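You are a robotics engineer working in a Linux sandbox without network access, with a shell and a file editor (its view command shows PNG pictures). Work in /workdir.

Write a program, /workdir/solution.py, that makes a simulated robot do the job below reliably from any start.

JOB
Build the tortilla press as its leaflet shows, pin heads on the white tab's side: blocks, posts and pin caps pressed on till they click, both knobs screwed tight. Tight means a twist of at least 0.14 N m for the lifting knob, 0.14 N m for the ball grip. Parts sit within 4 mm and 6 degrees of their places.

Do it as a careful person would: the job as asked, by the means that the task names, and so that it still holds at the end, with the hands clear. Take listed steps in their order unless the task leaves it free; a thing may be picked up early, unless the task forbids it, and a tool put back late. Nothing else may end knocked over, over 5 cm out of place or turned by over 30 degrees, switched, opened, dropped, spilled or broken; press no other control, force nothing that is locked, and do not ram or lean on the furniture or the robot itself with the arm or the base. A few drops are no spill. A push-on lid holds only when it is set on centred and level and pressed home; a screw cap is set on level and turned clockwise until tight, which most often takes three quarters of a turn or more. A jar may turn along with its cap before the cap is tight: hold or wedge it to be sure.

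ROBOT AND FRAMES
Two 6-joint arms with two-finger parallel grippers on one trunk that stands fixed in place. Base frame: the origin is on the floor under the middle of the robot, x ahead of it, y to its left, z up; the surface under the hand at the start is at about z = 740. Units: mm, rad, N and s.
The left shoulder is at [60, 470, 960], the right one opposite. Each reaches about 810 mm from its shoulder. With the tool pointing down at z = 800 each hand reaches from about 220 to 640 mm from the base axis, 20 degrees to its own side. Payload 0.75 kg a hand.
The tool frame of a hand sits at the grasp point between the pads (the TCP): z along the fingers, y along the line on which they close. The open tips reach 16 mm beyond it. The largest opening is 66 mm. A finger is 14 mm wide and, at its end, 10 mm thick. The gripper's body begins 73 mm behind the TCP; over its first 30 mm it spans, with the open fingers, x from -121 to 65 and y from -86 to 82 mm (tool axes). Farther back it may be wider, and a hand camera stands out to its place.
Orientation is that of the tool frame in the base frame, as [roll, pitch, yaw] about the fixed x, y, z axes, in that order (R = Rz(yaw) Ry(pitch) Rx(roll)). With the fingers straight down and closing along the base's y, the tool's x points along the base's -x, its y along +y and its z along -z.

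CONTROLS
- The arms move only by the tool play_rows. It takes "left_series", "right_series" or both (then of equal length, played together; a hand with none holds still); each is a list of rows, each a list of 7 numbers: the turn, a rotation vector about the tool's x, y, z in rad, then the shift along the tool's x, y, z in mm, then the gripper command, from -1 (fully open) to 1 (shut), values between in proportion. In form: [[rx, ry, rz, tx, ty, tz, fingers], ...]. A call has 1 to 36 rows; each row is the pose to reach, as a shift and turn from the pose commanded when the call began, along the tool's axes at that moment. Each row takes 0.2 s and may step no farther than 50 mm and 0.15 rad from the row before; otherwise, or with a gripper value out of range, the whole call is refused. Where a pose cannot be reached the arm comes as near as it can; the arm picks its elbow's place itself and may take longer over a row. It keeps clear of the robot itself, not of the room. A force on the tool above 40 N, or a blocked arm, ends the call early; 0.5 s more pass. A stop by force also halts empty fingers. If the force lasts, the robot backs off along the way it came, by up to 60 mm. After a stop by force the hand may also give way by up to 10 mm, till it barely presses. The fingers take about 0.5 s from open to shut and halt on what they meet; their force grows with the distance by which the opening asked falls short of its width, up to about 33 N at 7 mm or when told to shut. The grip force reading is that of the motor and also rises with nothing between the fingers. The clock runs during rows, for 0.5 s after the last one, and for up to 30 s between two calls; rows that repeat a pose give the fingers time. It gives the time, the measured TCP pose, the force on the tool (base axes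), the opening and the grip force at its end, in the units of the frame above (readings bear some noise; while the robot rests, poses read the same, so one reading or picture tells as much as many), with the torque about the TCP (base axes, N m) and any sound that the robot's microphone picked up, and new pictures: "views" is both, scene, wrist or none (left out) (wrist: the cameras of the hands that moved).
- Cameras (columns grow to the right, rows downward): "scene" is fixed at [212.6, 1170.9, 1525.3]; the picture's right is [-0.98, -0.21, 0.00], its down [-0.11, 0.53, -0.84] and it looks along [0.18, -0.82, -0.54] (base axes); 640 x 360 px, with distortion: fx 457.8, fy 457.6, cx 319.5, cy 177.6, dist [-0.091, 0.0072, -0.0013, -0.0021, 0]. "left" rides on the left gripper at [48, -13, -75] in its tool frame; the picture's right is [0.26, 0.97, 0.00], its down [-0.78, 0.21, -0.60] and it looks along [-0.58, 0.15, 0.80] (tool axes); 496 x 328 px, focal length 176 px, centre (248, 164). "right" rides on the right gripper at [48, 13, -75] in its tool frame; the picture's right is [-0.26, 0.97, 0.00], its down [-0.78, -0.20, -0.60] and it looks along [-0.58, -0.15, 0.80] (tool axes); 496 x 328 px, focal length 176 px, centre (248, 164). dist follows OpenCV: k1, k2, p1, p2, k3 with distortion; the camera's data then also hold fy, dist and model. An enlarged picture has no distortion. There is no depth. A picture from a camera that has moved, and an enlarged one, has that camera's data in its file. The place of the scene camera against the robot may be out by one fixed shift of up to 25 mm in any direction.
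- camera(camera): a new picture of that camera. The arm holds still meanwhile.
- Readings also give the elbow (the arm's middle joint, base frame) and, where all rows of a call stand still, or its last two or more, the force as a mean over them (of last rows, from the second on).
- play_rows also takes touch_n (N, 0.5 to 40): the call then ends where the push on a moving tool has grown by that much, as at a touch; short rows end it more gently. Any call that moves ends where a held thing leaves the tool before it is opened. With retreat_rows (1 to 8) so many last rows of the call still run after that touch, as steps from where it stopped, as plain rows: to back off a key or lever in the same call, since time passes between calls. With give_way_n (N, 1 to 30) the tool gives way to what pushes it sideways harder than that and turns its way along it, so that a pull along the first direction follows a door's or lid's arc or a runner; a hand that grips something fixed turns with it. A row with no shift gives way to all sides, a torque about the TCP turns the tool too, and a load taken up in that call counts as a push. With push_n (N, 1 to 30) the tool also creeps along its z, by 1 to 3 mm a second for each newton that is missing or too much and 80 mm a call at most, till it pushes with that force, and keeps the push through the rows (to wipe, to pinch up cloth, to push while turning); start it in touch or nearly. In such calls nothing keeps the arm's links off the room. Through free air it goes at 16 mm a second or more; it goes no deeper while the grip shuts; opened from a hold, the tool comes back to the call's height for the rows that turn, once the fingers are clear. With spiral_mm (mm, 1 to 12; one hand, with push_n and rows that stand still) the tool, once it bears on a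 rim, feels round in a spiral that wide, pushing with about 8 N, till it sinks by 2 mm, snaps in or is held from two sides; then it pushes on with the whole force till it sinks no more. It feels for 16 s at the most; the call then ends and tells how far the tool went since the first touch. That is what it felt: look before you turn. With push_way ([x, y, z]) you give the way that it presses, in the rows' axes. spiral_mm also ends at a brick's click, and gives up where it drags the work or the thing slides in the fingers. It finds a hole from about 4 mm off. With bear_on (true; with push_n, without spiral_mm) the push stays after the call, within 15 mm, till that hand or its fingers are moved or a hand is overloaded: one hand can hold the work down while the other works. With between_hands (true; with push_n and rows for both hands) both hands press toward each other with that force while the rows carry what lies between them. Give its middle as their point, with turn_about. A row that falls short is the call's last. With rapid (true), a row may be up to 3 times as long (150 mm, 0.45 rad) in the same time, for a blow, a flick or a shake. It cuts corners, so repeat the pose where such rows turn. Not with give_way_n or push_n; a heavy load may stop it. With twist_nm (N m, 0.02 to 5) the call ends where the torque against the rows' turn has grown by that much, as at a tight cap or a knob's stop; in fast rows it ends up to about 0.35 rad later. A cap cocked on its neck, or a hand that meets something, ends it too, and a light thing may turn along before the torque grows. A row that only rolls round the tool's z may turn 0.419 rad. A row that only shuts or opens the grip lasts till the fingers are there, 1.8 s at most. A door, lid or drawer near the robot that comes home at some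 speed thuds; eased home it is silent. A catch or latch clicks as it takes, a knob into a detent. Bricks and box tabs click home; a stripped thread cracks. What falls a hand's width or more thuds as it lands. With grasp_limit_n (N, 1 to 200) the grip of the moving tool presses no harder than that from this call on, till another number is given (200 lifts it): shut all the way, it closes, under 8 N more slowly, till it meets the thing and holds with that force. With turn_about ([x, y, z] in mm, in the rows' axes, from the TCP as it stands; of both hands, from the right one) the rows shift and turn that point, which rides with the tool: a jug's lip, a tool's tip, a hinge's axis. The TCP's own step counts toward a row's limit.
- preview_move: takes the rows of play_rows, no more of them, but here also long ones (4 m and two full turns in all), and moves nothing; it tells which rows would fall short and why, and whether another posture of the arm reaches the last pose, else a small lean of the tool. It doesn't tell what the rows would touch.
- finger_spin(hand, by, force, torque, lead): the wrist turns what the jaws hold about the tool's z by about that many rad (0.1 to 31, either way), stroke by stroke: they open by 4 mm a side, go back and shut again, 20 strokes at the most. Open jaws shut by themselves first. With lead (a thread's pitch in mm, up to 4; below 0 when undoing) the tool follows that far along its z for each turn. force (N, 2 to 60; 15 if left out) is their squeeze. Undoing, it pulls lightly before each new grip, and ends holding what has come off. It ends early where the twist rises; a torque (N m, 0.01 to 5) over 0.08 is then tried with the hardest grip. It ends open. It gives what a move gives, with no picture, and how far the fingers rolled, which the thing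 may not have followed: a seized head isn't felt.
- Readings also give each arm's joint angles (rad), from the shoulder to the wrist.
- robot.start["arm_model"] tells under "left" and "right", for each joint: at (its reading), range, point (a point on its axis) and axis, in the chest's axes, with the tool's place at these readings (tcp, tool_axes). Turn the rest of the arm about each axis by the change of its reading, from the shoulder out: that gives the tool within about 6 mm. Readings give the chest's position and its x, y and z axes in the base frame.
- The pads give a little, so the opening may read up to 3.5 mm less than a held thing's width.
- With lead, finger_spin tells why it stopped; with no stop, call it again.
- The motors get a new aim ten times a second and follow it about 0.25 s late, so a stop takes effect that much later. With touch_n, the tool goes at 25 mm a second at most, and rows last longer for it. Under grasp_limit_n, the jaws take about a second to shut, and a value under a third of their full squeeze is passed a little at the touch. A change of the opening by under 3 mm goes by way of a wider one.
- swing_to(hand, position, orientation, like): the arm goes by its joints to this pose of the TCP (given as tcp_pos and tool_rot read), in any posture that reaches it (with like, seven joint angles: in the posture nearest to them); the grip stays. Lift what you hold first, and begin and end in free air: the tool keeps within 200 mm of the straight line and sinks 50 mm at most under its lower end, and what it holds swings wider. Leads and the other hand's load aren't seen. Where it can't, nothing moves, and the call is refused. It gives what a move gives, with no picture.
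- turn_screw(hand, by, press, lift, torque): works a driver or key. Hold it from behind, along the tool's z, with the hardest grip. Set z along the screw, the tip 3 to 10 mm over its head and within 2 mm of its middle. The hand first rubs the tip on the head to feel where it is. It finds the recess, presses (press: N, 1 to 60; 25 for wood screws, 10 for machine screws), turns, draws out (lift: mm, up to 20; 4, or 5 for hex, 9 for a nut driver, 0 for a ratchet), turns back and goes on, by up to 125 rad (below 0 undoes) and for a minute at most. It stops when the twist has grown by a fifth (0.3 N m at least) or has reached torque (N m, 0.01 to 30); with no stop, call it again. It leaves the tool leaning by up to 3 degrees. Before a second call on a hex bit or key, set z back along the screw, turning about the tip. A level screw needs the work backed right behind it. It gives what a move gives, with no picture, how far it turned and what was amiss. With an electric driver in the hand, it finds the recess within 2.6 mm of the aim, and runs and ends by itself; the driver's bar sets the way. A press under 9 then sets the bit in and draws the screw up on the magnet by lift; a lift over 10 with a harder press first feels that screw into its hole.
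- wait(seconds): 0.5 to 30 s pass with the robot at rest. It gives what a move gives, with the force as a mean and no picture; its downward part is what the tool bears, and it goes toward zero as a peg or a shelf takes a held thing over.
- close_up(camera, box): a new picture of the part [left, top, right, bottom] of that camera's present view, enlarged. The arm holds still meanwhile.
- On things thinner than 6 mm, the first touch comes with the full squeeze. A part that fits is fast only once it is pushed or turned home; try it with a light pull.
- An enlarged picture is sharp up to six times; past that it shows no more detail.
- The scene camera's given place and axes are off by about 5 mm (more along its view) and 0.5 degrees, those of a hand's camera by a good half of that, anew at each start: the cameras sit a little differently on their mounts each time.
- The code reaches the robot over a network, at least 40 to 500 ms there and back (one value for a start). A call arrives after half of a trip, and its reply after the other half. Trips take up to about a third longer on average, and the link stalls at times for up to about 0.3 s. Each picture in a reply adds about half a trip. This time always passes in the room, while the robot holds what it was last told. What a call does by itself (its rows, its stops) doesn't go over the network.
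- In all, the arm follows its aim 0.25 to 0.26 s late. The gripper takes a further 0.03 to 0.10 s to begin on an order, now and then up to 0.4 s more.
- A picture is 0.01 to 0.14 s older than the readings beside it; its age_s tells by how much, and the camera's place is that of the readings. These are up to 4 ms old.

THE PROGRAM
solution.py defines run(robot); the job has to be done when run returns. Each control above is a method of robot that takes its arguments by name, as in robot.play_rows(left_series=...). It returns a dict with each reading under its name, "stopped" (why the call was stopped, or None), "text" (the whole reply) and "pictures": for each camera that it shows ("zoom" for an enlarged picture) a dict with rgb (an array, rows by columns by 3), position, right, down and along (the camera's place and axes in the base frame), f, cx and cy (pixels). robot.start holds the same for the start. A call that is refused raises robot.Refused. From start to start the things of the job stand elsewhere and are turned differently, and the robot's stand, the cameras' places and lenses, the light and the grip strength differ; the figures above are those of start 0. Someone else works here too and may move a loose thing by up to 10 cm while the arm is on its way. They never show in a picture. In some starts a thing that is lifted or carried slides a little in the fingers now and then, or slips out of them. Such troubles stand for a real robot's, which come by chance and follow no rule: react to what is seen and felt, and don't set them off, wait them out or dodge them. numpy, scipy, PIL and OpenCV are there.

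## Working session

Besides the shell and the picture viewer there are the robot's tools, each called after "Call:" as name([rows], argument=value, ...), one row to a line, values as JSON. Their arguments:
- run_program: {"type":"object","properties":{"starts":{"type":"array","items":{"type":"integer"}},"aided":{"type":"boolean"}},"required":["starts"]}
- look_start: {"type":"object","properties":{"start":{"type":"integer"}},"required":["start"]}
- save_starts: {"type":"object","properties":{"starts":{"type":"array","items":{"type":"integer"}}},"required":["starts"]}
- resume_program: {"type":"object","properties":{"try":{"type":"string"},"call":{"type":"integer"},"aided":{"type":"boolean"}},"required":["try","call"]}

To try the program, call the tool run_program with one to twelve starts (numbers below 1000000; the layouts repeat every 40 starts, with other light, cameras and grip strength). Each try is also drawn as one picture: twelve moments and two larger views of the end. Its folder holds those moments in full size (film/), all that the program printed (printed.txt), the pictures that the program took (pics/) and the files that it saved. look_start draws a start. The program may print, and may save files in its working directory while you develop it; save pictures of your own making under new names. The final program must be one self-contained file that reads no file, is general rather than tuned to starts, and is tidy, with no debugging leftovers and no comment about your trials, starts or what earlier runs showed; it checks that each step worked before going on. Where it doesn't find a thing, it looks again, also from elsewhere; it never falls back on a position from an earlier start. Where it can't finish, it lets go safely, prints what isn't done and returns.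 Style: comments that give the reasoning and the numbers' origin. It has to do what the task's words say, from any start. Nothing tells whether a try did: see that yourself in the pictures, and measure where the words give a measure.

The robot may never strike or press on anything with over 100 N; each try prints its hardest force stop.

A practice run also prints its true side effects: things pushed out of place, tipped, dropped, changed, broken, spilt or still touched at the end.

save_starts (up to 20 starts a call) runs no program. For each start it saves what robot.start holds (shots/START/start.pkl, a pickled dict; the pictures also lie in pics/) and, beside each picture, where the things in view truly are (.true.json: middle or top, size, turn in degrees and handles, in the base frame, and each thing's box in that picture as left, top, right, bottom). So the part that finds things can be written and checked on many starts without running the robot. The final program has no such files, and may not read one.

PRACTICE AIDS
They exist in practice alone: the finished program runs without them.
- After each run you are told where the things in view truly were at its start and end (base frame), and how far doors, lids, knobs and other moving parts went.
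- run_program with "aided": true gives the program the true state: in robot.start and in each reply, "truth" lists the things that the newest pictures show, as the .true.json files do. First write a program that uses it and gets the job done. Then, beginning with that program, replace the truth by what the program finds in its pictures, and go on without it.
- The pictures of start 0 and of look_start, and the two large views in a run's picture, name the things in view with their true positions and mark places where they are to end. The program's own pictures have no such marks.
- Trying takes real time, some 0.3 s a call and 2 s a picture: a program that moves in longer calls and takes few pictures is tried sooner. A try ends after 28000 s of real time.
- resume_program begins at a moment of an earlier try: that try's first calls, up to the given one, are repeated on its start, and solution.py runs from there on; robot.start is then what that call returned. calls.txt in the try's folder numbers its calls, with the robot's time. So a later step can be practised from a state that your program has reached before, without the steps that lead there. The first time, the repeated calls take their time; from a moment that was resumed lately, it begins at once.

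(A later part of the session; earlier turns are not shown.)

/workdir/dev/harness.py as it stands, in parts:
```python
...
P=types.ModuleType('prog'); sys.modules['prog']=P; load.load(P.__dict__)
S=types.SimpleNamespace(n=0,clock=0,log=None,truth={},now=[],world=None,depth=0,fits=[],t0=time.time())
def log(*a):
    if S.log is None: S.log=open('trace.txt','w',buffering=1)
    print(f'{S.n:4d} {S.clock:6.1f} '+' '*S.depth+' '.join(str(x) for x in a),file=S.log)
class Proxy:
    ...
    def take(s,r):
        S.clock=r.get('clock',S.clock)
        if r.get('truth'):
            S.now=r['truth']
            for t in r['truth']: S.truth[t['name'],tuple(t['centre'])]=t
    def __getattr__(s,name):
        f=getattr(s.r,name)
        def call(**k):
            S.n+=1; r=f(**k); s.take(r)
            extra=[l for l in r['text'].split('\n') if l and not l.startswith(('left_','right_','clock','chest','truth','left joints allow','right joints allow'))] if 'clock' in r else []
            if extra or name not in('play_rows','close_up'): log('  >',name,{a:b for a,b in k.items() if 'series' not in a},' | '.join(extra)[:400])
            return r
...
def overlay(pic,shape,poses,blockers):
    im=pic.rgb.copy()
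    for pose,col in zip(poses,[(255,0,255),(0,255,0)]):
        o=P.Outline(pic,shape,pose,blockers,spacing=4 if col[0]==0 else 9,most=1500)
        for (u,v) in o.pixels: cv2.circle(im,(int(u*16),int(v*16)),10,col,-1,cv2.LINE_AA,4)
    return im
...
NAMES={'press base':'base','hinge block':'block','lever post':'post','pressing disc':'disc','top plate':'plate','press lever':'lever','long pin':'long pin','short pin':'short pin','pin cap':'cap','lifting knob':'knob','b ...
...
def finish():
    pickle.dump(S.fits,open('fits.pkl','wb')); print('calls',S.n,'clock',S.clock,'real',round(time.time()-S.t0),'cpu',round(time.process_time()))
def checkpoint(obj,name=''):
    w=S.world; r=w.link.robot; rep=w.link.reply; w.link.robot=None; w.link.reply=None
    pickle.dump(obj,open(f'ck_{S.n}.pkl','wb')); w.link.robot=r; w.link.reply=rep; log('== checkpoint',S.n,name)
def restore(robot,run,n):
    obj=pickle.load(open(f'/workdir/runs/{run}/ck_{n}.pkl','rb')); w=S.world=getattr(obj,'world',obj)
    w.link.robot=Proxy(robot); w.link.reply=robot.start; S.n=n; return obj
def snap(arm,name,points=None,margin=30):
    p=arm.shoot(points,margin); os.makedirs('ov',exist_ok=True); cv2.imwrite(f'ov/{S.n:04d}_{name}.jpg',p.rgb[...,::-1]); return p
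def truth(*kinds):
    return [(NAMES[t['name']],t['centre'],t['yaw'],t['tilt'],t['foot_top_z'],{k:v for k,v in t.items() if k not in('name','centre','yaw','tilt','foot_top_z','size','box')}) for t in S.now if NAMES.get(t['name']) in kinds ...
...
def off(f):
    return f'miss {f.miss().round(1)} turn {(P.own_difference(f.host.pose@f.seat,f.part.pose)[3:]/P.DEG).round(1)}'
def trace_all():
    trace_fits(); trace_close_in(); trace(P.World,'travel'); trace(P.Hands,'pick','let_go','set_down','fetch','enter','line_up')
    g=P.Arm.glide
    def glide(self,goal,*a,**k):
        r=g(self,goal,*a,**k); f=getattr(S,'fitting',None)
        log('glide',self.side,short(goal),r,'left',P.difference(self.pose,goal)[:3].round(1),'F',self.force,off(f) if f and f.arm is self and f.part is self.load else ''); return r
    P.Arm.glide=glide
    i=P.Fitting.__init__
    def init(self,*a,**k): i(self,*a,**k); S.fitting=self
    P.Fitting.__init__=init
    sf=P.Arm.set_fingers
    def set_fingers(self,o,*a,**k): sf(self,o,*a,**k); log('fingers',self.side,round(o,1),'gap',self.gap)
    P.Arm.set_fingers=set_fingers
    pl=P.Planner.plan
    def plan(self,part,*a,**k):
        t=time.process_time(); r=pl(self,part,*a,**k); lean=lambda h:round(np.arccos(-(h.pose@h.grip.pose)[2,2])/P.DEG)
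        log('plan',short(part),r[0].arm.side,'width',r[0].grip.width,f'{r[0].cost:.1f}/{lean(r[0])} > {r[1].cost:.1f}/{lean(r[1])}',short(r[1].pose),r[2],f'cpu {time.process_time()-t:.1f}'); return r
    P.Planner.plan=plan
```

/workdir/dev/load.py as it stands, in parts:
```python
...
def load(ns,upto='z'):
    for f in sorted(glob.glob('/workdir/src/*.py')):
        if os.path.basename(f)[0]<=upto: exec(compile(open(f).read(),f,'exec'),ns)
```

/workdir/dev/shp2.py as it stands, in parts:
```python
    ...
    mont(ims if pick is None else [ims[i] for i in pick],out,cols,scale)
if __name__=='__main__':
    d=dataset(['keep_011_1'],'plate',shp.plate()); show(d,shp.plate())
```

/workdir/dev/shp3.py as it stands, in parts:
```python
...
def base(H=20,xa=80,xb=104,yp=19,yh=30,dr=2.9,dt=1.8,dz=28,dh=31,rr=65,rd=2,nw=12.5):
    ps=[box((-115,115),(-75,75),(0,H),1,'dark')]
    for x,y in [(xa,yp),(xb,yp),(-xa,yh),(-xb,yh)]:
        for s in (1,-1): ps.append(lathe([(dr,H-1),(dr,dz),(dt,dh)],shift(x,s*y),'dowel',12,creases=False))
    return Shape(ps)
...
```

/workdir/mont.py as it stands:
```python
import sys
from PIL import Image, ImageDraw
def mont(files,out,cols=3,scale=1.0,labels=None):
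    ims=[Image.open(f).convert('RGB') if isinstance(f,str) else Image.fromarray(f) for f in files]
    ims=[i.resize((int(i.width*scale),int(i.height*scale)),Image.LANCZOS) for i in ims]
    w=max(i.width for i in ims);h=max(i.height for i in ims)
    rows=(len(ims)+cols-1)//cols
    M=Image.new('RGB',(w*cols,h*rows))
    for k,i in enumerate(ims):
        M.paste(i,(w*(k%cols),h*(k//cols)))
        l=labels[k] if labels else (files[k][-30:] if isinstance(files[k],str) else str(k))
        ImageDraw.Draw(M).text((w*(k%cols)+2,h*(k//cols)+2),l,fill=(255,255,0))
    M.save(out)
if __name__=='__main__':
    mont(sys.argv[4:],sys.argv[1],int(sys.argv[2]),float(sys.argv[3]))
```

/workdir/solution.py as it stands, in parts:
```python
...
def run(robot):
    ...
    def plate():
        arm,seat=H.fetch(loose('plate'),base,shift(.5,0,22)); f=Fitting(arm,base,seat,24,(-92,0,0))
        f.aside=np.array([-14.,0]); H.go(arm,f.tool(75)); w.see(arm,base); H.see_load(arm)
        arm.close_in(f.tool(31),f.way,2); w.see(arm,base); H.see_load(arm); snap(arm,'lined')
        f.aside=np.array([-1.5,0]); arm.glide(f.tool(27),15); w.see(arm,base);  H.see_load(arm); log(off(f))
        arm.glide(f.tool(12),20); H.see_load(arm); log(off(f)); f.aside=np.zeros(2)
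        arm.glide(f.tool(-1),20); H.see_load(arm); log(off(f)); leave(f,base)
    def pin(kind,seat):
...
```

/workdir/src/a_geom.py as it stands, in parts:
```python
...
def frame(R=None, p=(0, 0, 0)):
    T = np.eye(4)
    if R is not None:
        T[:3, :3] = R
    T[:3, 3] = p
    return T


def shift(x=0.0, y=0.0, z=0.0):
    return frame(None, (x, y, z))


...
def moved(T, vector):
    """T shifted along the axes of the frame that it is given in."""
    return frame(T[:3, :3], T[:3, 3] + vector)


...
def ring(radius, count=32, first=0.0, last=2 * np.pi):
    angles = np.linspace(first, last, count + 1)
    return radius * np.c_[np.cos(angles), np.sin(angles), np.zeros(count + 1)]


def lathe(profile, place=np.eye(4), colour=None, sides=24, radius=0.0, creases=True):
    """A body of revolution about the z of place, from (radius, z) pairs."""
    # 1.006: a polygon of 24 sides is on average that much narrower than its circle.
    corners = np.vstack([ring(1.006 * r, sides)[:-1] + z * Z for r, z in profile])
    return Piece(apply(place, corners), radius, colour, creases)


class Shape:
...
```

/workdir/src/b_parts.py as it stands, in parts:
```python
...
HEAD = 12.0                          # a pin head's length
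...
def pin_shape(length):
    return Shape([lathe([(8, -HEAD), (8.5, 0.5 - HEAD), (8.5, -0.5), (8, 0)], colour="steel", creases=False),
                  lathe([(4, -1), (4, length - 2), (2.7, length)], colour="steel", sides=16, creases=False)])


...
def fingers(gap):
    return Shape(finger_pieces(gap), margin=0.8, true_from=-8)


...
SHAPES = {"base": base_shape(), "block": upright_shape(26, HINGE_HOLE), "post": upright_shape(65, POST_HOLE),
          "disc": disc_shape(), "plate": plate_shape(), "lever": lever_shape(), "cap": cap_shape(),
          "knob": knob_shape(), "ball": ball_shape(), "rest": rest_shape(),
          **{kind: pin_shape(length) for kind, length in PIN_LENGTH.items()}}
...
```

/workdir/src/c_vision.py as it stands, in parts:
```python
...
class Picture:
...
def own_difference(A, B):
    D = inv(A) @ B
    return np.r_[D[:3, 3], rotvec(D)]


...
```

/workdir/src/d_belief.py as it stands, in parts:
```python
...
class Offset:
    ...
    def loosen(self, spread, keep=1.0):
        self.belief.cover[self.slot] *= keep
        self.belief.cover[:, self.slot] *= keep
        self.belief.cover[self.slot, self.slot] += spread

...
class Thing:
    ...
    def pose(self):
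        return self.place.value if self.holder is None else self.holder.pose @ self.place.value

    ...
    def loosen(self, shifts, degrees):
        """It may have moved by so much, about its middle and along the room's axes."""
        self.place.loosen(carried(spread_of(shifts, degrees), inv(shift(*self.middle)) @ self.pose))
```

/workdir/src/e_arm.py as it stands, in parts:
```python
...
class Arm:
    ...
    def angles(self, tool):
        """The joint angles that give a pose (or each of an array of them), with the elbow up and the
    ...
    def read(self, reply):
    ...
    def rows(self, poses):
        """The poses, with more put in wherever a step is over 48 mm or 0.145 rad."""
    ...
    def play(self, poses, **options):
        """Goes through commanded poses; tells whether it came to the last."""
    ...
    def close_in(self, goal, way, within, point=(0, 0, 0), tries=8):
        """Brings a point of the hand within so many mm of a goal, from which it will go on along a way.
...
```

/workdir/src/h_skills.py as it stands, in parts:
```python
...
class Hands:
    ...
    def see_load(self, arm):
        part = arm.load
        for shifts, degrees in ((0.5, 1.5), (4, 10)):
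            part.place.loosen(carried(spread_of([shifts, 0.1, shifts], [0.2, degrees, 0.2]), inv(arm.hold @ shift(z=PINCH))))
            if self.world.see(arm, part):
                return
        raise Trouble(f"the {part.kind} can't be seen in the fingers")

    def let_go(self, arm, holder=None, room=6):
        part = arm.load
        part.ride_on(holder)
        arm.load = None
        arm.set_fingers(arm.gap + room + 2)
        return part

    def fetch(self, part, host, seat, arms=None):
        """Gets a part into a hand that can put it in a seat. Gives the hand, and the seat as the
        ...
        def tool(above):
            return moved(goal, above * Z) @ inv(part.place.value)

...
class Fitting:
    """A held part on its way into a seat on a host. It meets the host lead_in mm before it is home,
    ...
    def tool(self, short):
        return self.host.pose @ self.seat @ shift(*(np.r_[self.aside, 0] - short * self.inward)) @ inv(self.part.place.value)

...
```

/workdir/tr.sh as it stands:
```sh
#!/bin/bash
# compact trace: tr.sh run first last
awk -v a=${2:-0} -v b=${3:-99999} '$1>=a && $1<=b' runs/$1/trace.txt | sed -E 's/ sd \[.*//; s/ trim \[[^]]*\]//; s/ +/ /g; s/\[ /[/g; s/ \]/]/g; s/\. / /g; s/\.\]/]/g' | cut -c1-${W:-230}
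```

```bash
cd /workdir && python3 - <<'E'
p='dev/harness.py'; s=open(p).read()
s=s.replace("""    pickle.dump(S.fits,open('fits.pkl','wb'));""","""    pickle.dump(S.fits,open('fits.pkl','wb')); pickle.dump(getattr(S,'moves',[]),open('moves.pkl','wb'));""")
s=s.replace("""    g=P.Arm.glide
""","""    S.moves=[]; play=P.Arm.play
    def play2(self,poses,**k):
        q0=self.q; c=self.angles(np.array([self.command]+self.rows(poses))); r=play(self,poses,**k)
        S.moves.append(dict(n=S.n,side=self.side,q0=q0,q=self.q,cmd=c,load=self.load and self.load.kind,ok=r,opt=k,F=self.force,strain=self.strain,by=sys._getframe(1).f_code.co_name)); return r
    P.Arm.play=play2
    g=P.Arm.glide
""")
open(p,'w').write(s)
s=open('solution.py').read()
s=s.replace("""        f.aside=np.array([-1.5,0]); arm.glide(f.tool(27),15); w.see(arm,base);  H.see_load(arm); log(off(f))
        arm.glide(f.tool(12),20); H.see_load(arm); log(off(f)); f.aside=np.zeros(2)
""","""        f.aside=np.array([-2.,0]); arm.close_in(f.tool(28),f.way,.7,f.nose); w.see(arm,base);  H.see_load(arm); log(off(f))
        f.aside=np.array([-1.,0]); arm.glide(f.tool(12),20); H.see_load(arm); log(off(f))
""")
open('solution.py','w').write(s)
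E
```

```text
(no output)
```

Call:
resume_program(try="016_start18", call=149, aided=true)

```text
start 18: the program ran to its end; ended at 307 s after 39 calls; force stops 0; side effects: p long is still touched; picture: runs/018_start18/film.png
truly, at the start (base frame, mm): press base middle [421.0, 276.0, 756.0], turned -90.0 degrees; pressing disc middle [655.0, 534.0, 751.0], turned 179.0 degrees; top plate middle [426.0, 520.0, 759.0], turned 74.0 degrees; press lever middle [582.0, 285.0, 756.0], turned -81.0 degrees; long pin middle [579.0, 91.0, 758.0], turned 90.0 degrees; short pin middle [568.0, 57.0, 758.0], turned 90.0 degrees; hinge block middle [355.0, 109.0, 753.0], turned 80.0 degrees; hinge block middle [417.0, 73.0, 753.0], turned -34.0 degrees; lever post middle [645.0, 151.0, 773.0], turned 105.0 degrees; lever post middle [428.0, -38.0, 773.0], turned 109.0 degrees; pin cap middle [575.0, 23.0, 757.0], turned 90.0 degrees; pin cap middle [575.0, -11.0, 757.0], turned 90.0 degrees; lifting knob middle [347.0, -2.0, 750.0], turned -109.0 degrees; ball grip middle [644.0, -74.0, 759.0], turned -27.0 degrees; pin rest middle [575.0, 40.0, 748.0], turned -90.0 degrees
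truly, at the end (base frame, mm): press base middle [421.0, 276.0, 756.0], turned -90.0 degrees; pressing disc middle [406.0, 275.0, 772.0], turned -88.0 degrees; top plate middle [421.0, 291.0, 784.0], turned -91.0 degrees; press lever middle [582.0, 285.0, 756.0], turned -81.0 degrees; long pin middle [579.0, 87.0, 767.0], turned 98.0 degrees; short pin middle [570.0, 51.0, 758.0], turned 90.0 degrees; hinge block middle [451.0, 368.0, 775.0], turned 90.0 degrees; hinge block middle [391.0, 368.0, 775.0], turned -89.0 degrees; lever post middle [441.0, 184.0, 796.0], turned 90.0 degrees; lever post middle [403.0, 184.0, 795.0], turned 90.0 degrees; lifting knob middle [347.0, -2.0, 750.0], turned -109.0 degrees; ball grip middle [644.0, -74.0, 759.0], turned -27.0 degrees; pin rest middle [577.0, 34.0, 748.0], turned -89.0 degrees; tortilla press leaflet middle [814.0, 217.0, 873.0], turned -95.0 degrees
Traceback (most recent call last):
  File "solution.py", line 38, in run
    f(*a); H.done+=1; checkpoint(H,f'done {H.done}')
    ~^^^^
  File "solution.py", line 26, in pin
    arm,seat2=H.fetch(part,base,seat@shift(z=-6)); seat2=seat2@shift(z=6)
              ~~~~~~~^^^^^^^^^^^^^^^^^^^^^^^^^^^^
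  File "/workdir/dev/harness.py", line 71, in g
    try: r=f(self,*a,**k)
           ~^^^^^^^^^^^^^
  File "/workdir/src/h_skills.py", line 63, in fetch
    self.pick(part, take)
    ~~~~~~~~~^^^^^^^^^^^^
  File "/workdir/dev/harness.py", line 71, in g
    try: r=f(self,*a,**k)
           ~^^^^^^^^^^^^^
  File "/workdir/src/h_skills.py", line 29, in pick
    raise Trouble(f"the fingers missed the {part.kind}")
prog.Trouble: the fingers missed the long pin
calls 188 clock 307.0 real 95 cpu 8
```

```bash
cd /workdir && W=330 ./tr.sh 018_start18 163 260
```

```text
 163 266.4 fit plate ok sup 0.69 sur 1.7 n 242 d [0.1 0.2 -2.8] [0 0 0.3]
 164 271.0 close_in left [419.2 292.9 835.9]z[0 0 -1] True 1.9/3.2/0.7 [-0.8 1.7 -3.2] F [0.5 0.1 0.2]
 165 271.0 fit base ok sup 0.81 sur 1.0 n 84 d [0.5 0.4 -0] [-0 -0.1 -0.2]
 166 271.0 fit plate ok sup 0.65 sur 0.8 n 294 d [0 0 -0.3] [-0 -0.1 0.1]
 168 275.4 close_in left [419.5 280.7 833.1]z[0.01 0 -1] True 0.5/0.2/0.2 [-0 -0.5 -0.2] F [0.9 -0.4 0.4]
 169 275.4 fit base ok sup 0.77 sur 0.8 n 87 d [0.4 0.2 -0.2] [-0 -0.1 -0.1]
 170 275.4 fit plate ok sup 0.66 sur 0.3 n 297 d [0 0 0] [0 0 0]
 170 275.4 miss [-2.1 0 28.5] turn [0.1 0.1 0.3]
 171 278.8 glide left [419.6 279.7 817.1]z[0 0 -1] True left [0.8 -0.5 -0.2] F [-1.3 0.3 0.3] miss [-1.6 -1 12.6] turn [-0.5 0.2 -0.1]
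 172 278.8 fit plate ok sup 0.63 sur 1.1 n 296 d [0.3 0 0.4] [0.1 -0.5 0]
 172 278.8 miss [-0.5 -0.2 12.2] turn [-0.4 -0.4 -0.1]
 173 281.6 glide left [419.7 279.5 803.7]z[0 0.01 -1] True left [0.8 0 -1.3] F [0.8 0.3 1.7] miss [-0.7 -0.8 -0.2] turn [-0.5 -0.3 -0.3]
 174 281.6 fit plate ok sup 0.65 sur 0.8 n 297 d [-0.2 -0 -0.3] [-0.1 0.5 0]
 174 281.6 miss [-0.2 -0.3 0.3] turn [-0.5 0.1 -0.3]
 174 281.6 let_go left base8 6
 175 283.5 fingers left 37.9 gap 37.8
 175 283.5 = plate10
 176 285.9 glide left [418.9 279.5 854.7]z[-0 0.01 -1] True left [0.2 0.3 3.9] F [1.4 0 -5.7] 
 177 285.9 fit base ok sup 0.78 sur 1.3 n 148 d [-1.4 -0 0.6] [-0 0.3 0]
 178 285.9 fit plate ok sup 0.63 sur 1.7 n 301 d [1.1 -0.1 -1.4] [-0.9 -0.1 -0.3]
 178 285.9 END plate miss [1.3 0.3 -1.8] turn [-1.3 -0.1 -0.7] [('base', [421.0, 276.0, 756.0], -90.0, 0, [740.0, 772.0], {}), ('plate', [421.0, 291.0, 784.0], -91.0, 1, [763.0, 805.0], {})]
 179 285.9 == checkpoint 179 done 6
 179 285.9 fetch long pin12 base8 [-92 -44 32]z[0 1 0]
 179 285.9 plan long pin12 left width 17 1.1/15 > 0.3/0 [375.2 367.3 774.6]z[1 0.01 0] True cpu 0.4
 179 285.9 pick long pin12 Hold
 179 285.9 travel left [534 93.6 822.7]z[0 -0.26 -0.97]
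 181 292.9 fit long pin ok sup 0.48 sur 4.2 n 131 d [0.5 -2.3 3.7] [1.8 -0.1 0.1]
 182 296.0 close_in left [537.5 93.7 784.9]z[-0.02 -0.26 -0.97] True 3.0/-4.2/0.6 [2.7 -1.3 4.2] F [-1.9 1.6 3]
 183 296.0 fit long pin ok sup 0.40 sur 1.8 n 164 d [-0.1 -0 1.1] [0.2 -0 0]
 186 303.8 close_in left [538.1 93.6 784.9]z[-0.03 -0.26 -0.97] True 1.9/-2.7/0.7 1.7/-3.5/0.2 1.0/-2.2/0.2 [-0.1 -1 2.2] F [6.2 -4.2 0.7]
 187 305.6 glide left [538.1 93.6 767.5]z[-0.03 -0.26 -0.97] True left [-2.2 1.1 -10.8] F [-3.5 3.6 7.4] 
 188 307.0 fingers left 0 gap 0.0
 188 307.0 !! Trouble('the fingers missed the long pin')
 188 307.0 !! Trouble('the fingers missed the long pin')
```

```bash
cd /workdir/runs/018_start18 && python3 ../../mont.py ../../v/m.png 2 1.3 ov/0178_plate.jpg ov/0179_end.jpg ov/0181_longpin.jpg ov/0183_longpin.jpg; ls film
```

```text
00_241s.png
01_241s.png
02_254s.png
03_254s.png
04_268s.png
05_268s.png
06_282s.png
07_282s.png
08_299s.png
09_299s.png
10_307s.png
11_307s.png
```

View /workdir/v/m.png

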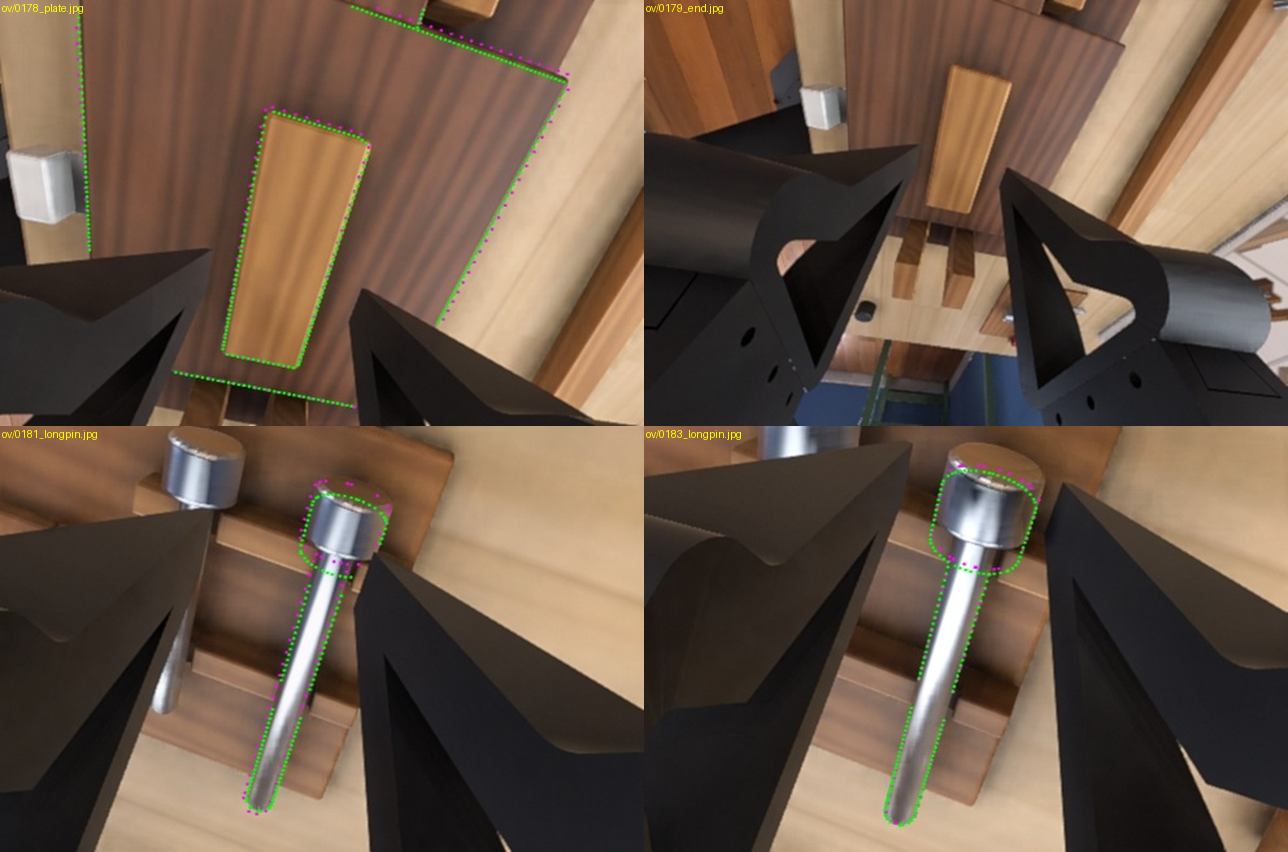

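```bash
cd /workdir && ls runs/018_start18/pics | head -8; python3 - <<'E'
import glob,json
for r in ('016_start18','017_start18','018_start18','016_start14'):
  last=None
  for f in sorted(glob.glob(f'runs/{r}/pics/*.true.json')):
    for t in json.load(open(f))['things']:
        if t['name']=='pressing disc':
            v=(t['centre'],t['yaw'],t['tilt'],t['foot_top_z'])
            if v!=last: print(r,f.split('/')[-1],json.load(open(f))['time_s'],v)
            last=v
E
```

```text
182_zoom.json
182_zoom.png
184_zoom.json
184_zoom.png
186_zoom.json
186_zoom.png
193_zoom.json
193_zoom.png
```

```bash
cd /workdir && cat dev/shp2.py | head -14; python3 - <<'E'
p='dev/harness.py'; s=open(p).read()
s=s.replace("""            for t in r['truth']: S.truth[t['name'],tuple(t['centre'])]=t
""","""            held=[a.load.kind for a in S.world.arms if a.load] if S.world else []
            for t in r['truth']:
                key=t['name'],tuple(t['centre']); old=S.truth.get(key)
                if S.world and t['name'] in NAMES and NAMES[t['name']] not in held and (old is None and any(k[0]==key[0] for k in S.truth) or old and old['tilt']!=t['tilt']):
                    log('   truth',NAMES[t['name']],t['centre'],t['yaw'],t['tilt'],t['foot_top_z'])
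                S.truth[key]=t
""")
open(p,'w').write(s)
p='src/b_parts.py'; s=open(p).read()
s=s.replace('''    return Shape([lathe([(8, -HEAD), (8.5, 0.5 - HEAD), (8.5, -0.5), (8, 0)], colour="steel", creases=False),
                  lathe([(4, -1), (4, length - 2), (2.7, length)], colour="steel", sides=16, creases=False)])''','''    """Bright steel mirrors what is round it, so it has no colour to go by."""
    return Shape([lathe([(8, -HEAD), (8.5, 0.5 - HEAD), (8.5, -0.5), (8, 0)], creases=False),
                  lathe([(4, -1), (4, length - 2), (2.7, length)], sides=16, creases=False)],
                 [(ring(8.2, 24) - HEAD * Z, -Z), (ring(8.2, 24), Z)])''')
open(p,'w').write(s)
E
cat > dev/refit.py <<'E'
"""refit.py run kind [first last]: fits again with the present code, and draws v/m.png"""
import sys,json; sys.path.insert(0,'/workdir/dev')
from harness import *
from prog import *
sys.path.insert(0,'/workdir'); from mont import mont
from PIL import Image
def picture(run,n,tint):
    fs=sorted(glob.glob(f'/workdir/runs/{run}/pics/*_zoom.json'),key=lambda f:int(f.split('/')[-1].split('_')[0]))
    calls=[int(l.split()[0].rstrip(':.')) for l in open(f'/workdir/runs/{run}/calls.txt') if 'close_up' in l]
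    calls=calls[-len(fs):]; f=fs[calls.index(n)]
    d=json.load(open(f)); d['rgb']=np.array(Image.open(f[:-4]+'png').convert('RGB')); return Picture(d,tint)
def cases(run,kind,a=0,b=1e9):
    for r in pickle.load(open(f'/workdir/runs/{run}/fits.pkl','rb')):
        if r['kind']==kind and a<=r['pics'][0][0]<=b:
            pics=[picture(run,n,t) for n,t,_ in r['pics']]
            bl=[(fingers(round(r['gap'])) if k=='fingers' else SHAPES[k],T) for k,T in r['bl']]
            yield r,pics,bl
if __name__=='__main__':
    ims=[];lab=[]
    for r,pics,bl in cases(sys.argv[1],sys.argv[2],*map(int,sys.argv[3:5])):
        f=Fit(pics,SHAPES[r['kind']],r['guess'],r['spread'],bl); d=own_difference(r['guess'],f.pose)
        print(r['pics'][0][0],f'sup {f.support:.2f} (was {r["support"]:.2f}) sur {f.surprise:.1f}',d[:3].round(1),(d[3:]/DEG).round(1))
        ims.append(overlay(pics[0],SHAPES[r['kind']],[r['guess'],f.pose],bl)); lab.append(str(r['pics'][0][0]))
    mont(ims[:9],'/workdir/v/m.png',min(3,len(ims)),1.0,lab)
E
head -3 runs/018_start18/calls.txt | cut -c1-200; tail -2 runs/018_start18/calls.txt | cut -c1-200; cat runs/018_start18/pics/182_zoom.json | cut -c1-600; python3 dev/refit.py 018_start18 "long pin"
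```

```text
import sys; sys.path.insert(0,'/workdir/dev')
from vz import *
import shp
from PIL import Image
def picture(run,n,tint):
    ns=[int(l.split()[0]) for l in open(run+'/calls.txt') if 'close_up' in l]; f=sorted(glob.glob(f'{run}/pics/*_zoom.png'),key=lambda f:int(f.split('/')[-1][:-9]))[ns.index(n)]; j=json.load(open(f[:-4]+'.json')); j['rgb']=np.array(Image.open(f).convert('RGB')); return Picture(j,tint)
def dataset(runs,kind,S,least=0.3):
    """pictures taken from one place are fitted together"""
    out=[]
    for run in runs:
        F=[f for f in pickle.load(open(run+'/fits.pkl','rb')) if f['kind']==kind]; groups=[]
        for f in F:
            if groups and np.linalg.norm(own_difference(groups[-1][0]['guess'],f['guess'])[:3])<15 and np.linalg.norm(own_difference(groups[-1][0]['guess'],f['guess'])[3:])<.1: groups[-1].append(f)
            else: groups.append([f])
1 1.8 s play_rows
2 5.2 s play_rows
3 8.6 s play_rows
187 305.6 s play_rows
188 307.0 s play_rows
{"position": [343.4, 203.0, 893.3], "right": [-0.9671, -0.252, -0.0338], "down": [-0.1899, 0.6276, 0.755], "along": [-0.1691, 0.7366, -0.6548], "f": 175.8, "cx": 248.0, "cy": 164.0, "age_s": 0.115}
181 sup 0.66 (was 0.48) sur 1.0 [ 0.6 -0.8 -0.9] [ 0.2 -0.   0.1]
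183 sup 0.62 (was 0.40) sur 2.0 [-0.1 -0.   1.2] [ 0.2 -0.   0.1]
```

View /workdir/v/m.png

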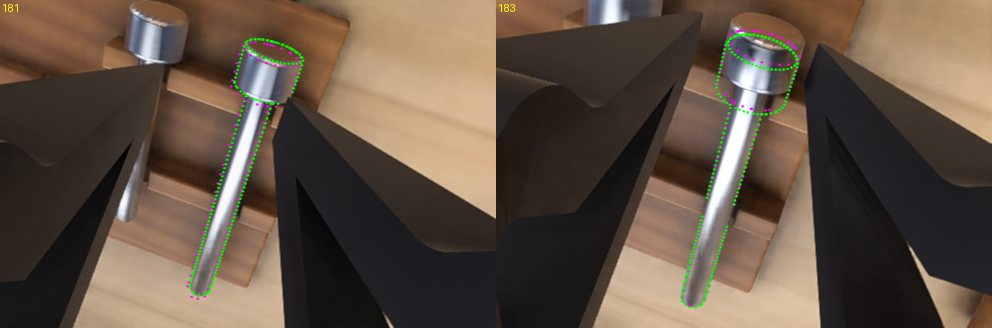

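Call:
resume_program(try="016_start18", call=149, aided=true)

```text
start 18: the program ran to its end; ended at 369 s after 76 calls; force stops 0; side effects: none; picture: runs/019_start18/film.png
truly, at the start (base frame, mm): press base middle [421.0, 276.0, 756.0], turned -90.0 degrees; pressing disc middle [655.0, 534.0, 751.0], turned 179.0 degrees; top plate middle [426.0, 520.0, 759.0], turned 74.0 degrees; press lever middle [582.0, 285.0, 756.0], turned -81.0 degrees; long pin middle [579.0, 91.0, 758.0], turned 90.0 degrees; short pin middle [568.0, 57.0, 758.0], turned 90.0 degrees; hinge block middle [355.0, 109.0, 753.0], turned 80.0 degrees; hinge block middle [417.0, 73.0, 753.0], turned -34.0 degrees; lever post middle [645.0, 151.0, 773.0], turned 105.0 degrees; lever post middle [428.0, -38.0, 773.0], turned 109.0 degrees; pin cap middle [575.0, 23.0, 757.0], turned 90.0 degrees; pin cap middle [575.0, -11.0, 757.0], turned 90.0 degrees; lifting knob middle [347.0, -2.0, 750.0], turned -109.0 degrees; ball grip middle [644.0, -74.0, 759.0], turned -27.0 degrees; pin rest middle [575.0, 40.0, 748.0], turned -90.0 degrees
truly, at the end (base frame, mm): press base middle [421.0, 276.0, 756.0], turned -90.0 degrees; pressing disc middle [406.0, 275.0, 772.0], turned -88.0 degrees; top plate middle [422.0, 291.0, 784.0], turned -89.0 degrees; press lever middle [582.0, 285.0, 756.0], turned -81.0 degrees; long pin middle [414.0, 367.0, 772.0], turned 91.0 degrees; hinge block middle [451.0, 368.0, 775.0], turned 90.0 degrees; hinge block middle [391.0, 368.0, 775.0], turned -89.0 degrees; lever post middle [441.0, 184.0, 796.0], turned 90.0 degrees; lever post middle [403.0, 184.0, 795.0], turned 90.0 degrees; lifting knob middle [347.0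, -2.0, 750.0], turned -109.0 degrees; ball grip middle [644.0, -74.0, 759.0], turned -27.0 degrees; sieve disc middle [400.0, 735.0, 751.0], turned 90.0 degrees; pin rest middle [575.0, 39.0, 748.0], turned -90.0 degrees; mill paddle middle [535.0, 730.0, 786.0], turned 120.0 degrees
calls 225 clock 367.0 real 219 cpu 12
```

```bash
cd /workdir && grep "  truth" runs/019_start18/trace.txt | head -20; W=330 ./tr.sh 019_start18 179 260 | grep -v " truth "
```

```text
   0  241.6    truth block [391.0, 368.0, 775.0] -89.0 0 [762.0, 788.0]
   0  241.6    truth post [403.0, 184.0, 795.0] 90.0 0 [762.0, 827.0]
   0  241.6    truth cap [575.0, -11.0, 757.0] 90.0 89 [749.0, 765.0]
 182  303.3     truth plate [421.0, 291.0, 784.0] -90.0 1 [763.0, 805.0]
 194  324.3      truth long pin [579.0, 90.0, 758.0] 91.0 90 [748.0, 768.0]
 194  324.3      truth short pin [568.0, 56.0, 758.0] 90.0 90 [747.0, 768.0]
 194  324.3      truth cap [575.0, 22.0, 757.0] 90.0 88 [749.0, 765.0]
 194  324.3      truth cap [575.0, -12.0, 757.0] 90.0 89 [749.0, 766.0]
 194  324.3      truth rest [575.0, 39.0, 748.0] -90.0 0 [740.0, 757.0]
 215  356.1    truth disc [406.0, 275.0, 772.0] -88.0 2 [758.0, 786.0]
 215  356.1    truth plate [421.0, 291.0, 784.0] -91.0 2 [762.0, 806.0]
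 217  358.9    truth disc [406.0, 275.0, 772.0] -88.0 1 [758.0, 785.0]
 217  358.9    truth plate [421.0, 291.0, 784.0] -91.0 1 [763.0, 806.0]
 221  364.6     truth plate [422.0, 291.0, 784.0] -89.0 1 [762.0, 806.0]
 221  364.6     truth long pin [414.0, 367.0, 772.0] 91.0 90 [762.0, 783.0]
 179 297.6 fit plate ok sup 0.63 sur 0.9 n 293 d [0.2 0 0.4] [0.1 -0.4 0.1]
 179 297.6 miss [-1 -0.7 12.3] turn [-0.1 -0.2 0.1]
 180 300.2 glide left [419.6 278.9 802]z[0.01 0.01 -1] True left [0.7 -0.2 -1.5] F [1.5 -0.3 4.4] miss [-1 -0.6 0] turn [-0.1 -0.3 -0]
 181 300.2 fit plate ok sup 0.64 sur 0.6 n 292 d [-0.1 0 -0.2] [-0.1 0.4 0]
 181 300.2 miss [-0.5 -0.2 0.6] turn [-0.1 0 -0]
 181 300.2 let_go left base8 6
 182 303.3 fingers left 37.5 gap 38.0
 182 303.3 = plate10
 183 305.7 glide left [418.5 278.6 853.4]z[0 0 -1] True left [0.6 0.9 3.1] F [1 -0.9 -5.4] 
 184 305.7 fit base ok sup 0.80 sur 1.5 n 156 d [-1.4 -0.3 0.7] [-0 0.3 0.1]
 185 305.7 fit plate ok sup 0.63 sur 2.3 n 301 d [1.6 -0.7 -1.8] [-1.3 0.1 -0.4]
 185 305.7 END plate miss [1.6 -0 -1.9] turn [-1.3 -0.1 -0.5] [('base', [421.0, 276.0, 756.0], -90.0, 0, [740.0, 772.0], {}), ('plate', [421.0, 291.0, 784.0], -90.0, 1, [763.0, 805.0], {})]
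 186 305.7 == checkpoint 186 done 6
 186 305.7 fetch long pin12 base8 [-92 -44 32]z[0 1 0]
 186 305.7 plan long pin12 left width 17 1.1/15 > 0.2/0 [375 367 774.6]z[1 0.01 0] True cpu 0.5
 186 305.7 pick long pin12 Hold
 186 305.7 travel left [534 93.6 822.7]z[0 -0.26 -0.97]
 188 312.7 fit long pin ok sup 0.66 sur 1.0 n 172 d [0.5 -0.8 -1.1] [0.2 -0.1 0.1]
 189 315.8 close_in left [533.2 94 784.9]z[-0 -0.26 -0.97] True 1.3/-2.8/0.5 [0.8 -1 2.8] F [0.7 -0.6 2.6]
 190 315.8 fit long pin ok sup 0.76 sur 0.6 n 218 d [0.1 -0 0.2] [-0 0.1 0.1]
 192 321.1 close_in left [533.3 94 784.9]z[-0 -0.26 -0.97] True 4.1/-6.9/0.7 1.1/0.2/0.2 [-0.9 -0.7 -0.2] F [3.7 -2.6 1.3]
 193 322.9 glide left [533.3 94 767.5]z[-0 -0.26 -0.97] True left [-0.5 -0.1 -3.2] F [-7.8 6.3 2.5] 
 194 324.3 fingers left 0 gap 15.9
 195 326.4 glide left [533.9 93.8 800.5]z[-0 -0.26 -0.97] True left [0.4 1.6 -0.3] F [4.3 -3.5 -6.2] 
 196 326.4 fit long pin ok sup 0.86 sur 1.2 n 179 d [0 -0.5 -0.4] [0.8 0.6 -0]
 196 326.4 = [-7.3 -9.7 -18.5]z[-1 0.01 0.02]
 196 326.4 = (left [-92 -44 32]z[-0 1 -0])
 197 326.4 travel left [279.9 366.1 812.8]z[0.01 0 -1]
 199 332.2 fit base ok sup 0.59 sur 1.8 n 249 d [-0.4 1.3 1.5] [0 -0.2 -0]
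 200 332.2 fit long pin ok sup 0.87 sur 0.9 n 186 d [0 0.3 -0] [-0.8 0.1 0.1]
 201 335.9 close_in left [280.7 366.9 787.8]z[-0 -0 -1] True 0.7/-2.7/0.2 [-2.7 0.6 -0.3] F [-4.3 2 0.5]
 202 335.9 fit base ok sup 0.61 sur 0.7 n 269 d [0.4 -0 0.2] [0 -0.1 -0]
 203 335.9 fit long pin ok sup 0.83 sur 0.5 n 182 d [-0.1 -0.1 -0] [-0.1 0 0.1]
 204 335.9 == checkpoint 204 pin lined
 208 347.3 close_in left [285.7 366.9 787.8]z[-0.01 -0 -1] True 1.0/-0.0/0.2 0.9/-0.5/0.3 1.2/-0.2/0.2 0.9/-0.6/0.2 [-0.6 -0.3 -0.9] F [-4.4 1.6 1.5]
 209 347.3 fit base ok sup 0.60 sur 1.0 n 275 d [-0.2 -0.1 0.2] [0 -0 0]
 210 347.3 fit long pin ok sup 0.83 sur 0.5 n 184 d [-0 -0 0] [0 -0.1 0]
 210 347.3 miss [-0.3 0.8 -87.9] turn [0.1 -0.2 -0.1]
 211 350.5 glide left [296.6 367 787.9]z[-0.01 -0 -1] True left [0.3 0.3 0.2] F [-6.5 1.7 1.5] miss [-0.7 -0.8 -78.4] turn [0.5 -0.2 -0]
 212 350.5 fit long pin ok sup 0.91 sur 1.3 n 178 d [0.1 0.3 -0.2] [-1.4 0.2 0]
 212 350.5 miss [-0.5 1.9 -78.1] turn [-1 -0 0] [('plate', [421.0, 291.0, 784.0], -90.0, 1, [763.0, 805.0], {}), ('long pin', [341.0, 367.0, 775.0], 90.0, 91, [763.0, 787.0], {})]
 213 353.1 glide left [311.1 367.1 787.7]z[-0.03 -0 -1] True left [0 0.2 -1] F [-5.1 1.4 1.3] miss [-0.2 1.2 -64] turn [-0.1 -0.2 -0.2]
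 214 353.1 fit long pin ok sup 0.91 sur 0.5 n 172 d [0 0.3 -0.1] [-0.4 0.1 -0]
 214 353.1 miss [-0.5 1.9 -64] turn [-0.6 -0.1 -0.3] [('plate', [421.0, 291.0, 784.0], -91.0, 1, [763.0, 806.0], {}), ('long pin', [355.0, 367.0, 775.0], 90.0, 92, [762.0, 787.0], {})]
 215 356.1 glide left [334.3 367.2 787.5]z[-0.04 -0 -1] True left [0.4 0.1 0.1] F [-5.6 2.3 2.8] miss [-0 0.5 -41.3] turn [-0.3 0.1 0]
 216 356.1 fit long pin ok sup 0.89 sur 0.5 n 143 d [0.1 0.2 -0.2] [0.1 -0 -0]
 216 356.1 miss [-0.5 0.8 -41.2] turn [-0.3 0.1 0] [('plate', [421.0, 291.0, 784.0], -91.0, 2, [762.0, 806.0], {}), ('long pin', [378.0, 367.0, 773.0], 90.0, 92, [760.0, 786.0], {})]
 217 358.9 glide left [351.5 367.4 787.2]z[-0.04 -0 -1] True left [-0.3 0.1 -0.6] F [-5.8 1.5 2.2] miss [0.1 0.6 -23.7] turn [-0 0 0.1]
 218 358.9 fit long pin ok sup 0.91 sur 0.6 n 117 d [0 0.3 -0.1] [-0 -0 -0]
 218 358.9 miss [-0.1 1.1 -23.8] turn [-0.2 0 0] [('plate', [421.0, 291.0, 784.0], -91.0, 1, [763.0, 806.0], {}), ('long pin', [396.0, 367.0, 774.0], 90.0, 92, [761.0, 787.0], {})]
 219 361.7 glide left [369.6 367.5 786.9]z[-0.04 -0 -1] True left [-0.7 -0.4 0.5] F [-5.9 1.3 2.5] miss [-0.1 0 -5.2] turn [-0.4 -0.2 -0]
 220 361.7 fit long pin ok sup 0.84 sur 1.0 n 82 d [0.1 0.4 -0] [-1.6 0.4 -0]
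 220 361.7 miss [0.7 2.7 -4.8] turn [-1.9 0.2 -0.1] [('plate', [421.0, 291.0, 784.0], -91.0, 1, [763.0, 805.0], {}), ('long pin', [415.0, 367.0, 773.0], 90.0, 91, [761.0, 785.0], {})]
 220 361.7 == checkpoint 220 pin in
 220 361.7 let_go left base8 2
 221 364.6 fingers left 19.9 gap 20.0
 221 364.6 = long pin12
 222 367.0 glide left [370.5 368.4 836.5]z[-0.03 -0 -1] True left [-0.8 -0.5 0.7] F [0.2 -0.2 -5.6] 
 223 367.0 fit base ok sup 0.72 sur 0.7 n 340 d [-0.8 0.2 0.1] [0.1 0 -0.1]
 224 367.0 fit long pin ok sup 0.81 sur 1.1 n 128 d [-1.2 -0.5 -0.8] [-0.3 0.8 -0.1]
 224 367.0 END long pin miss [0.4 2.5 -5.7] turn [-2.1 1 -0.2] [('base', [421.0, 276.0, 756.0], -90.0, 0, [740.0, 772.0], {}), ('long pin', [414.0, 367.0, 772.0], 91.0, 90, [762.0, 783.0], {})]
 225 367.0 == checkpoint 225 done 7
```

```bash
cd /workdir && cat > solution.py <<'E'
import sys; sys.path.insert(0,'/workdir/dev')
from harness import *
from prog import *
RESUME=('019_start18',225)
def run(robot):
    trace_all()
    H=restore(robot,*RESUME); w=H.world
    L,R=w.arms; base=w.all('base')[0]
    def loose(kind): return min([t for t in w.all(kind) if t.holder is None],key=lambda t:np.linalg.norm(t.middle-base.middle))
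    def leave(f,holder,room=6):
        H.let_go(f.arm,holder,room); f.arm.glide(moved(f.arm.pose,50*Z)); f.part.loosen(1,1.5); base.loosen([1,1,.1],[.1,.1,.5]); w.see(f.arm,base); w.see(f.arm,f.part); log('END',f.part.kind,off(f),truth(f.part.kind,'base')); snap(f.arm,'end')
    def home(kind,seat):
        arm=L; part=w.all(kind)[0]; arm.opening=0
        def tool(s): return base.pose@seat@shift(z=-12-s)@frame(np.array([-Z,-X,Y]).T,(0,-13,-3))
        way=(base.pose@seat)[:3,2]
        H.go(arm,moved(tool(16),30*Z)); w.see(arm,base); arm.close_in(tool(14),way,1.5); w.see(arm,base); w.see(arm,part); snap(arm,'behind')
        for s in (3,0,-2,-4):
            arm.glide(tool(s),20); w.see(arm,base); part.loosen(2,1); w.see(arm,part); log(s,'pin at',(inv(base.pose@seat)@part.pose)[:3,3],truth(kind))
        arm.glide(tool(12)); arm.glide(moved(arm.pose,50*Z))
    def cap(seat,pinkind):
        part=loose('cap'); pin=w.all(pinkind)[0]
        arm,seat2=H.fetch(part,base,seat@shift(z=3)); seat2=seat2@shift(z=-3)
        f=Fitting(arm,base,seat2,9,(0,0,0),-Z); snap(arm,'held')
        H.go(arm,moved(f.tool(20),25*Z)); w.see(arm,base); H.see_load(arm)
        arm.close_in(f.tool(16),f.way,2,f.nose); w.see(arm,base); w.see(arm,pin); H.see_load(arm); snap(arm,'lined'); checkpoint(H,'cap lined')
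        f.aside=np.array([0,.8])
        arm.close_in(f.tool(12),f.way,.8,f.nose,tries=4); w.see(arm,base); H.see_load(arm); log(off(f))
        for s in (7,4,1,-2):
            arm.glide(f.tool(s),20); H.see_load(arm); log(off(f),truth('cap',pinkind))
        checkpoint(H,'cap on')
        leave(f,base,2)
    steps=[(home,'long pin',shift(-92,-38,32)@ACROSS),(cap,shift(-92,39,32)@ACROSS,'long pin')]
    try:
        for f,*a in steps[H.done-7:]:
            f(*a); H.done+=1; checkpoint(H,f'done {H.done}')
    except Exception: traceback.print_exc()
    finally: finish()
E
```

```text
(no output)
```

Call:
resume_program(try="019_start18", call=225, aided=true)

```text
start 18: the program ran to its end; ended at 493 s after 80 calls; force stops 2, the hardest at 40 N; side effects: none; picture: runs/020_start18/film.png
truly, at the start (base frame, mm): press base middle [421.0, 276.0, 756.0], turned -90.0 degrees; pressing disc middle [655.0, 534.0, 751.0], turned 179.0 degrees; top plate middle [426.0, 520.0, 759.0], turned 74.0 degrees; press lever middle [582.0, 285.0, 756.0], turned -81.0 degrees; long pin middle [579.0, 91.0, 758.0], turned 90.0 degrees; short pin middle [568.0, 57.0, 758.0], turned 90.0 degrees; hinge block middle [355.0, 109.0, 753.0], turned 80.0 degrees; hinge block middle [417.0, 73.0, 753.0], turned -34.0 degrees; lever post middle [645.0, 151.0, 773.0], turned 105.0 degrees; lever post middle [428.0, -38.0, 773.0], turned 109.0 degrees; pin cap middle [575.0, 23.0, 757.0], turned 90.0 degrees; pin cap middle [575.0, -11.0, 757.0], turned 90.0 degrees; lifting knob middle [347.0, -2.0, 750.0], turned -109.0 degrees; ball grip middle [644.0, -74.0, 759.0], turned -27.0 degrees; pin rest middle [575.0, 40.0, 748.0], turned -90.0 degrees
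truly, at the end (base frame, mm): press base middle [461.0, 273.0, 756.0], turned -109.0 degrees; pressing disc middle [446.0, 275.0, 772.0], turned -106.0 degrees; top plate middle [467.0, 286.0, 784.0], turned -108.0 degrees; press lever middle [589.0, 286.0, 756.0], turned -85.0 degrees; long pin middle [407.0, 371.0, 763.0], turned 101.0 degrees; short pin middle [569.0, 54.0, 758.0], turned 91.0 degrees; hinge block middle [520.0, 349.0, 775.0], turned 71.0 degrees; hinge block middle [459.0, 368.0, 781.0], turned -104.0 degrees; lever post middle [449.0, 180.0, 796.0], turned 70.0 degrees; lever post middle [413.0, 192.0, 795.0], turned 71.0 degrees; pin cap middle [500.0, 407.0, 748.0], turned 167.0 degrees; pin cap middle [575.0, -14.0, 757.0], turned 90.0 degrees; lifting knob middle [347.0, -2.0, 750.0], turned -109.0 degrees; ball grip middle [644.0, -74.0, 759.0], turned -27.0 degrees; pin rest middle [576.0, 37.0, 748.0], turned -90.0 degrees; tortilla press leaflet middle [814.0, 217.0, 873.0], turned -95.0 degrees
calls 305 clock 491.1 real 391 cpu 13
```

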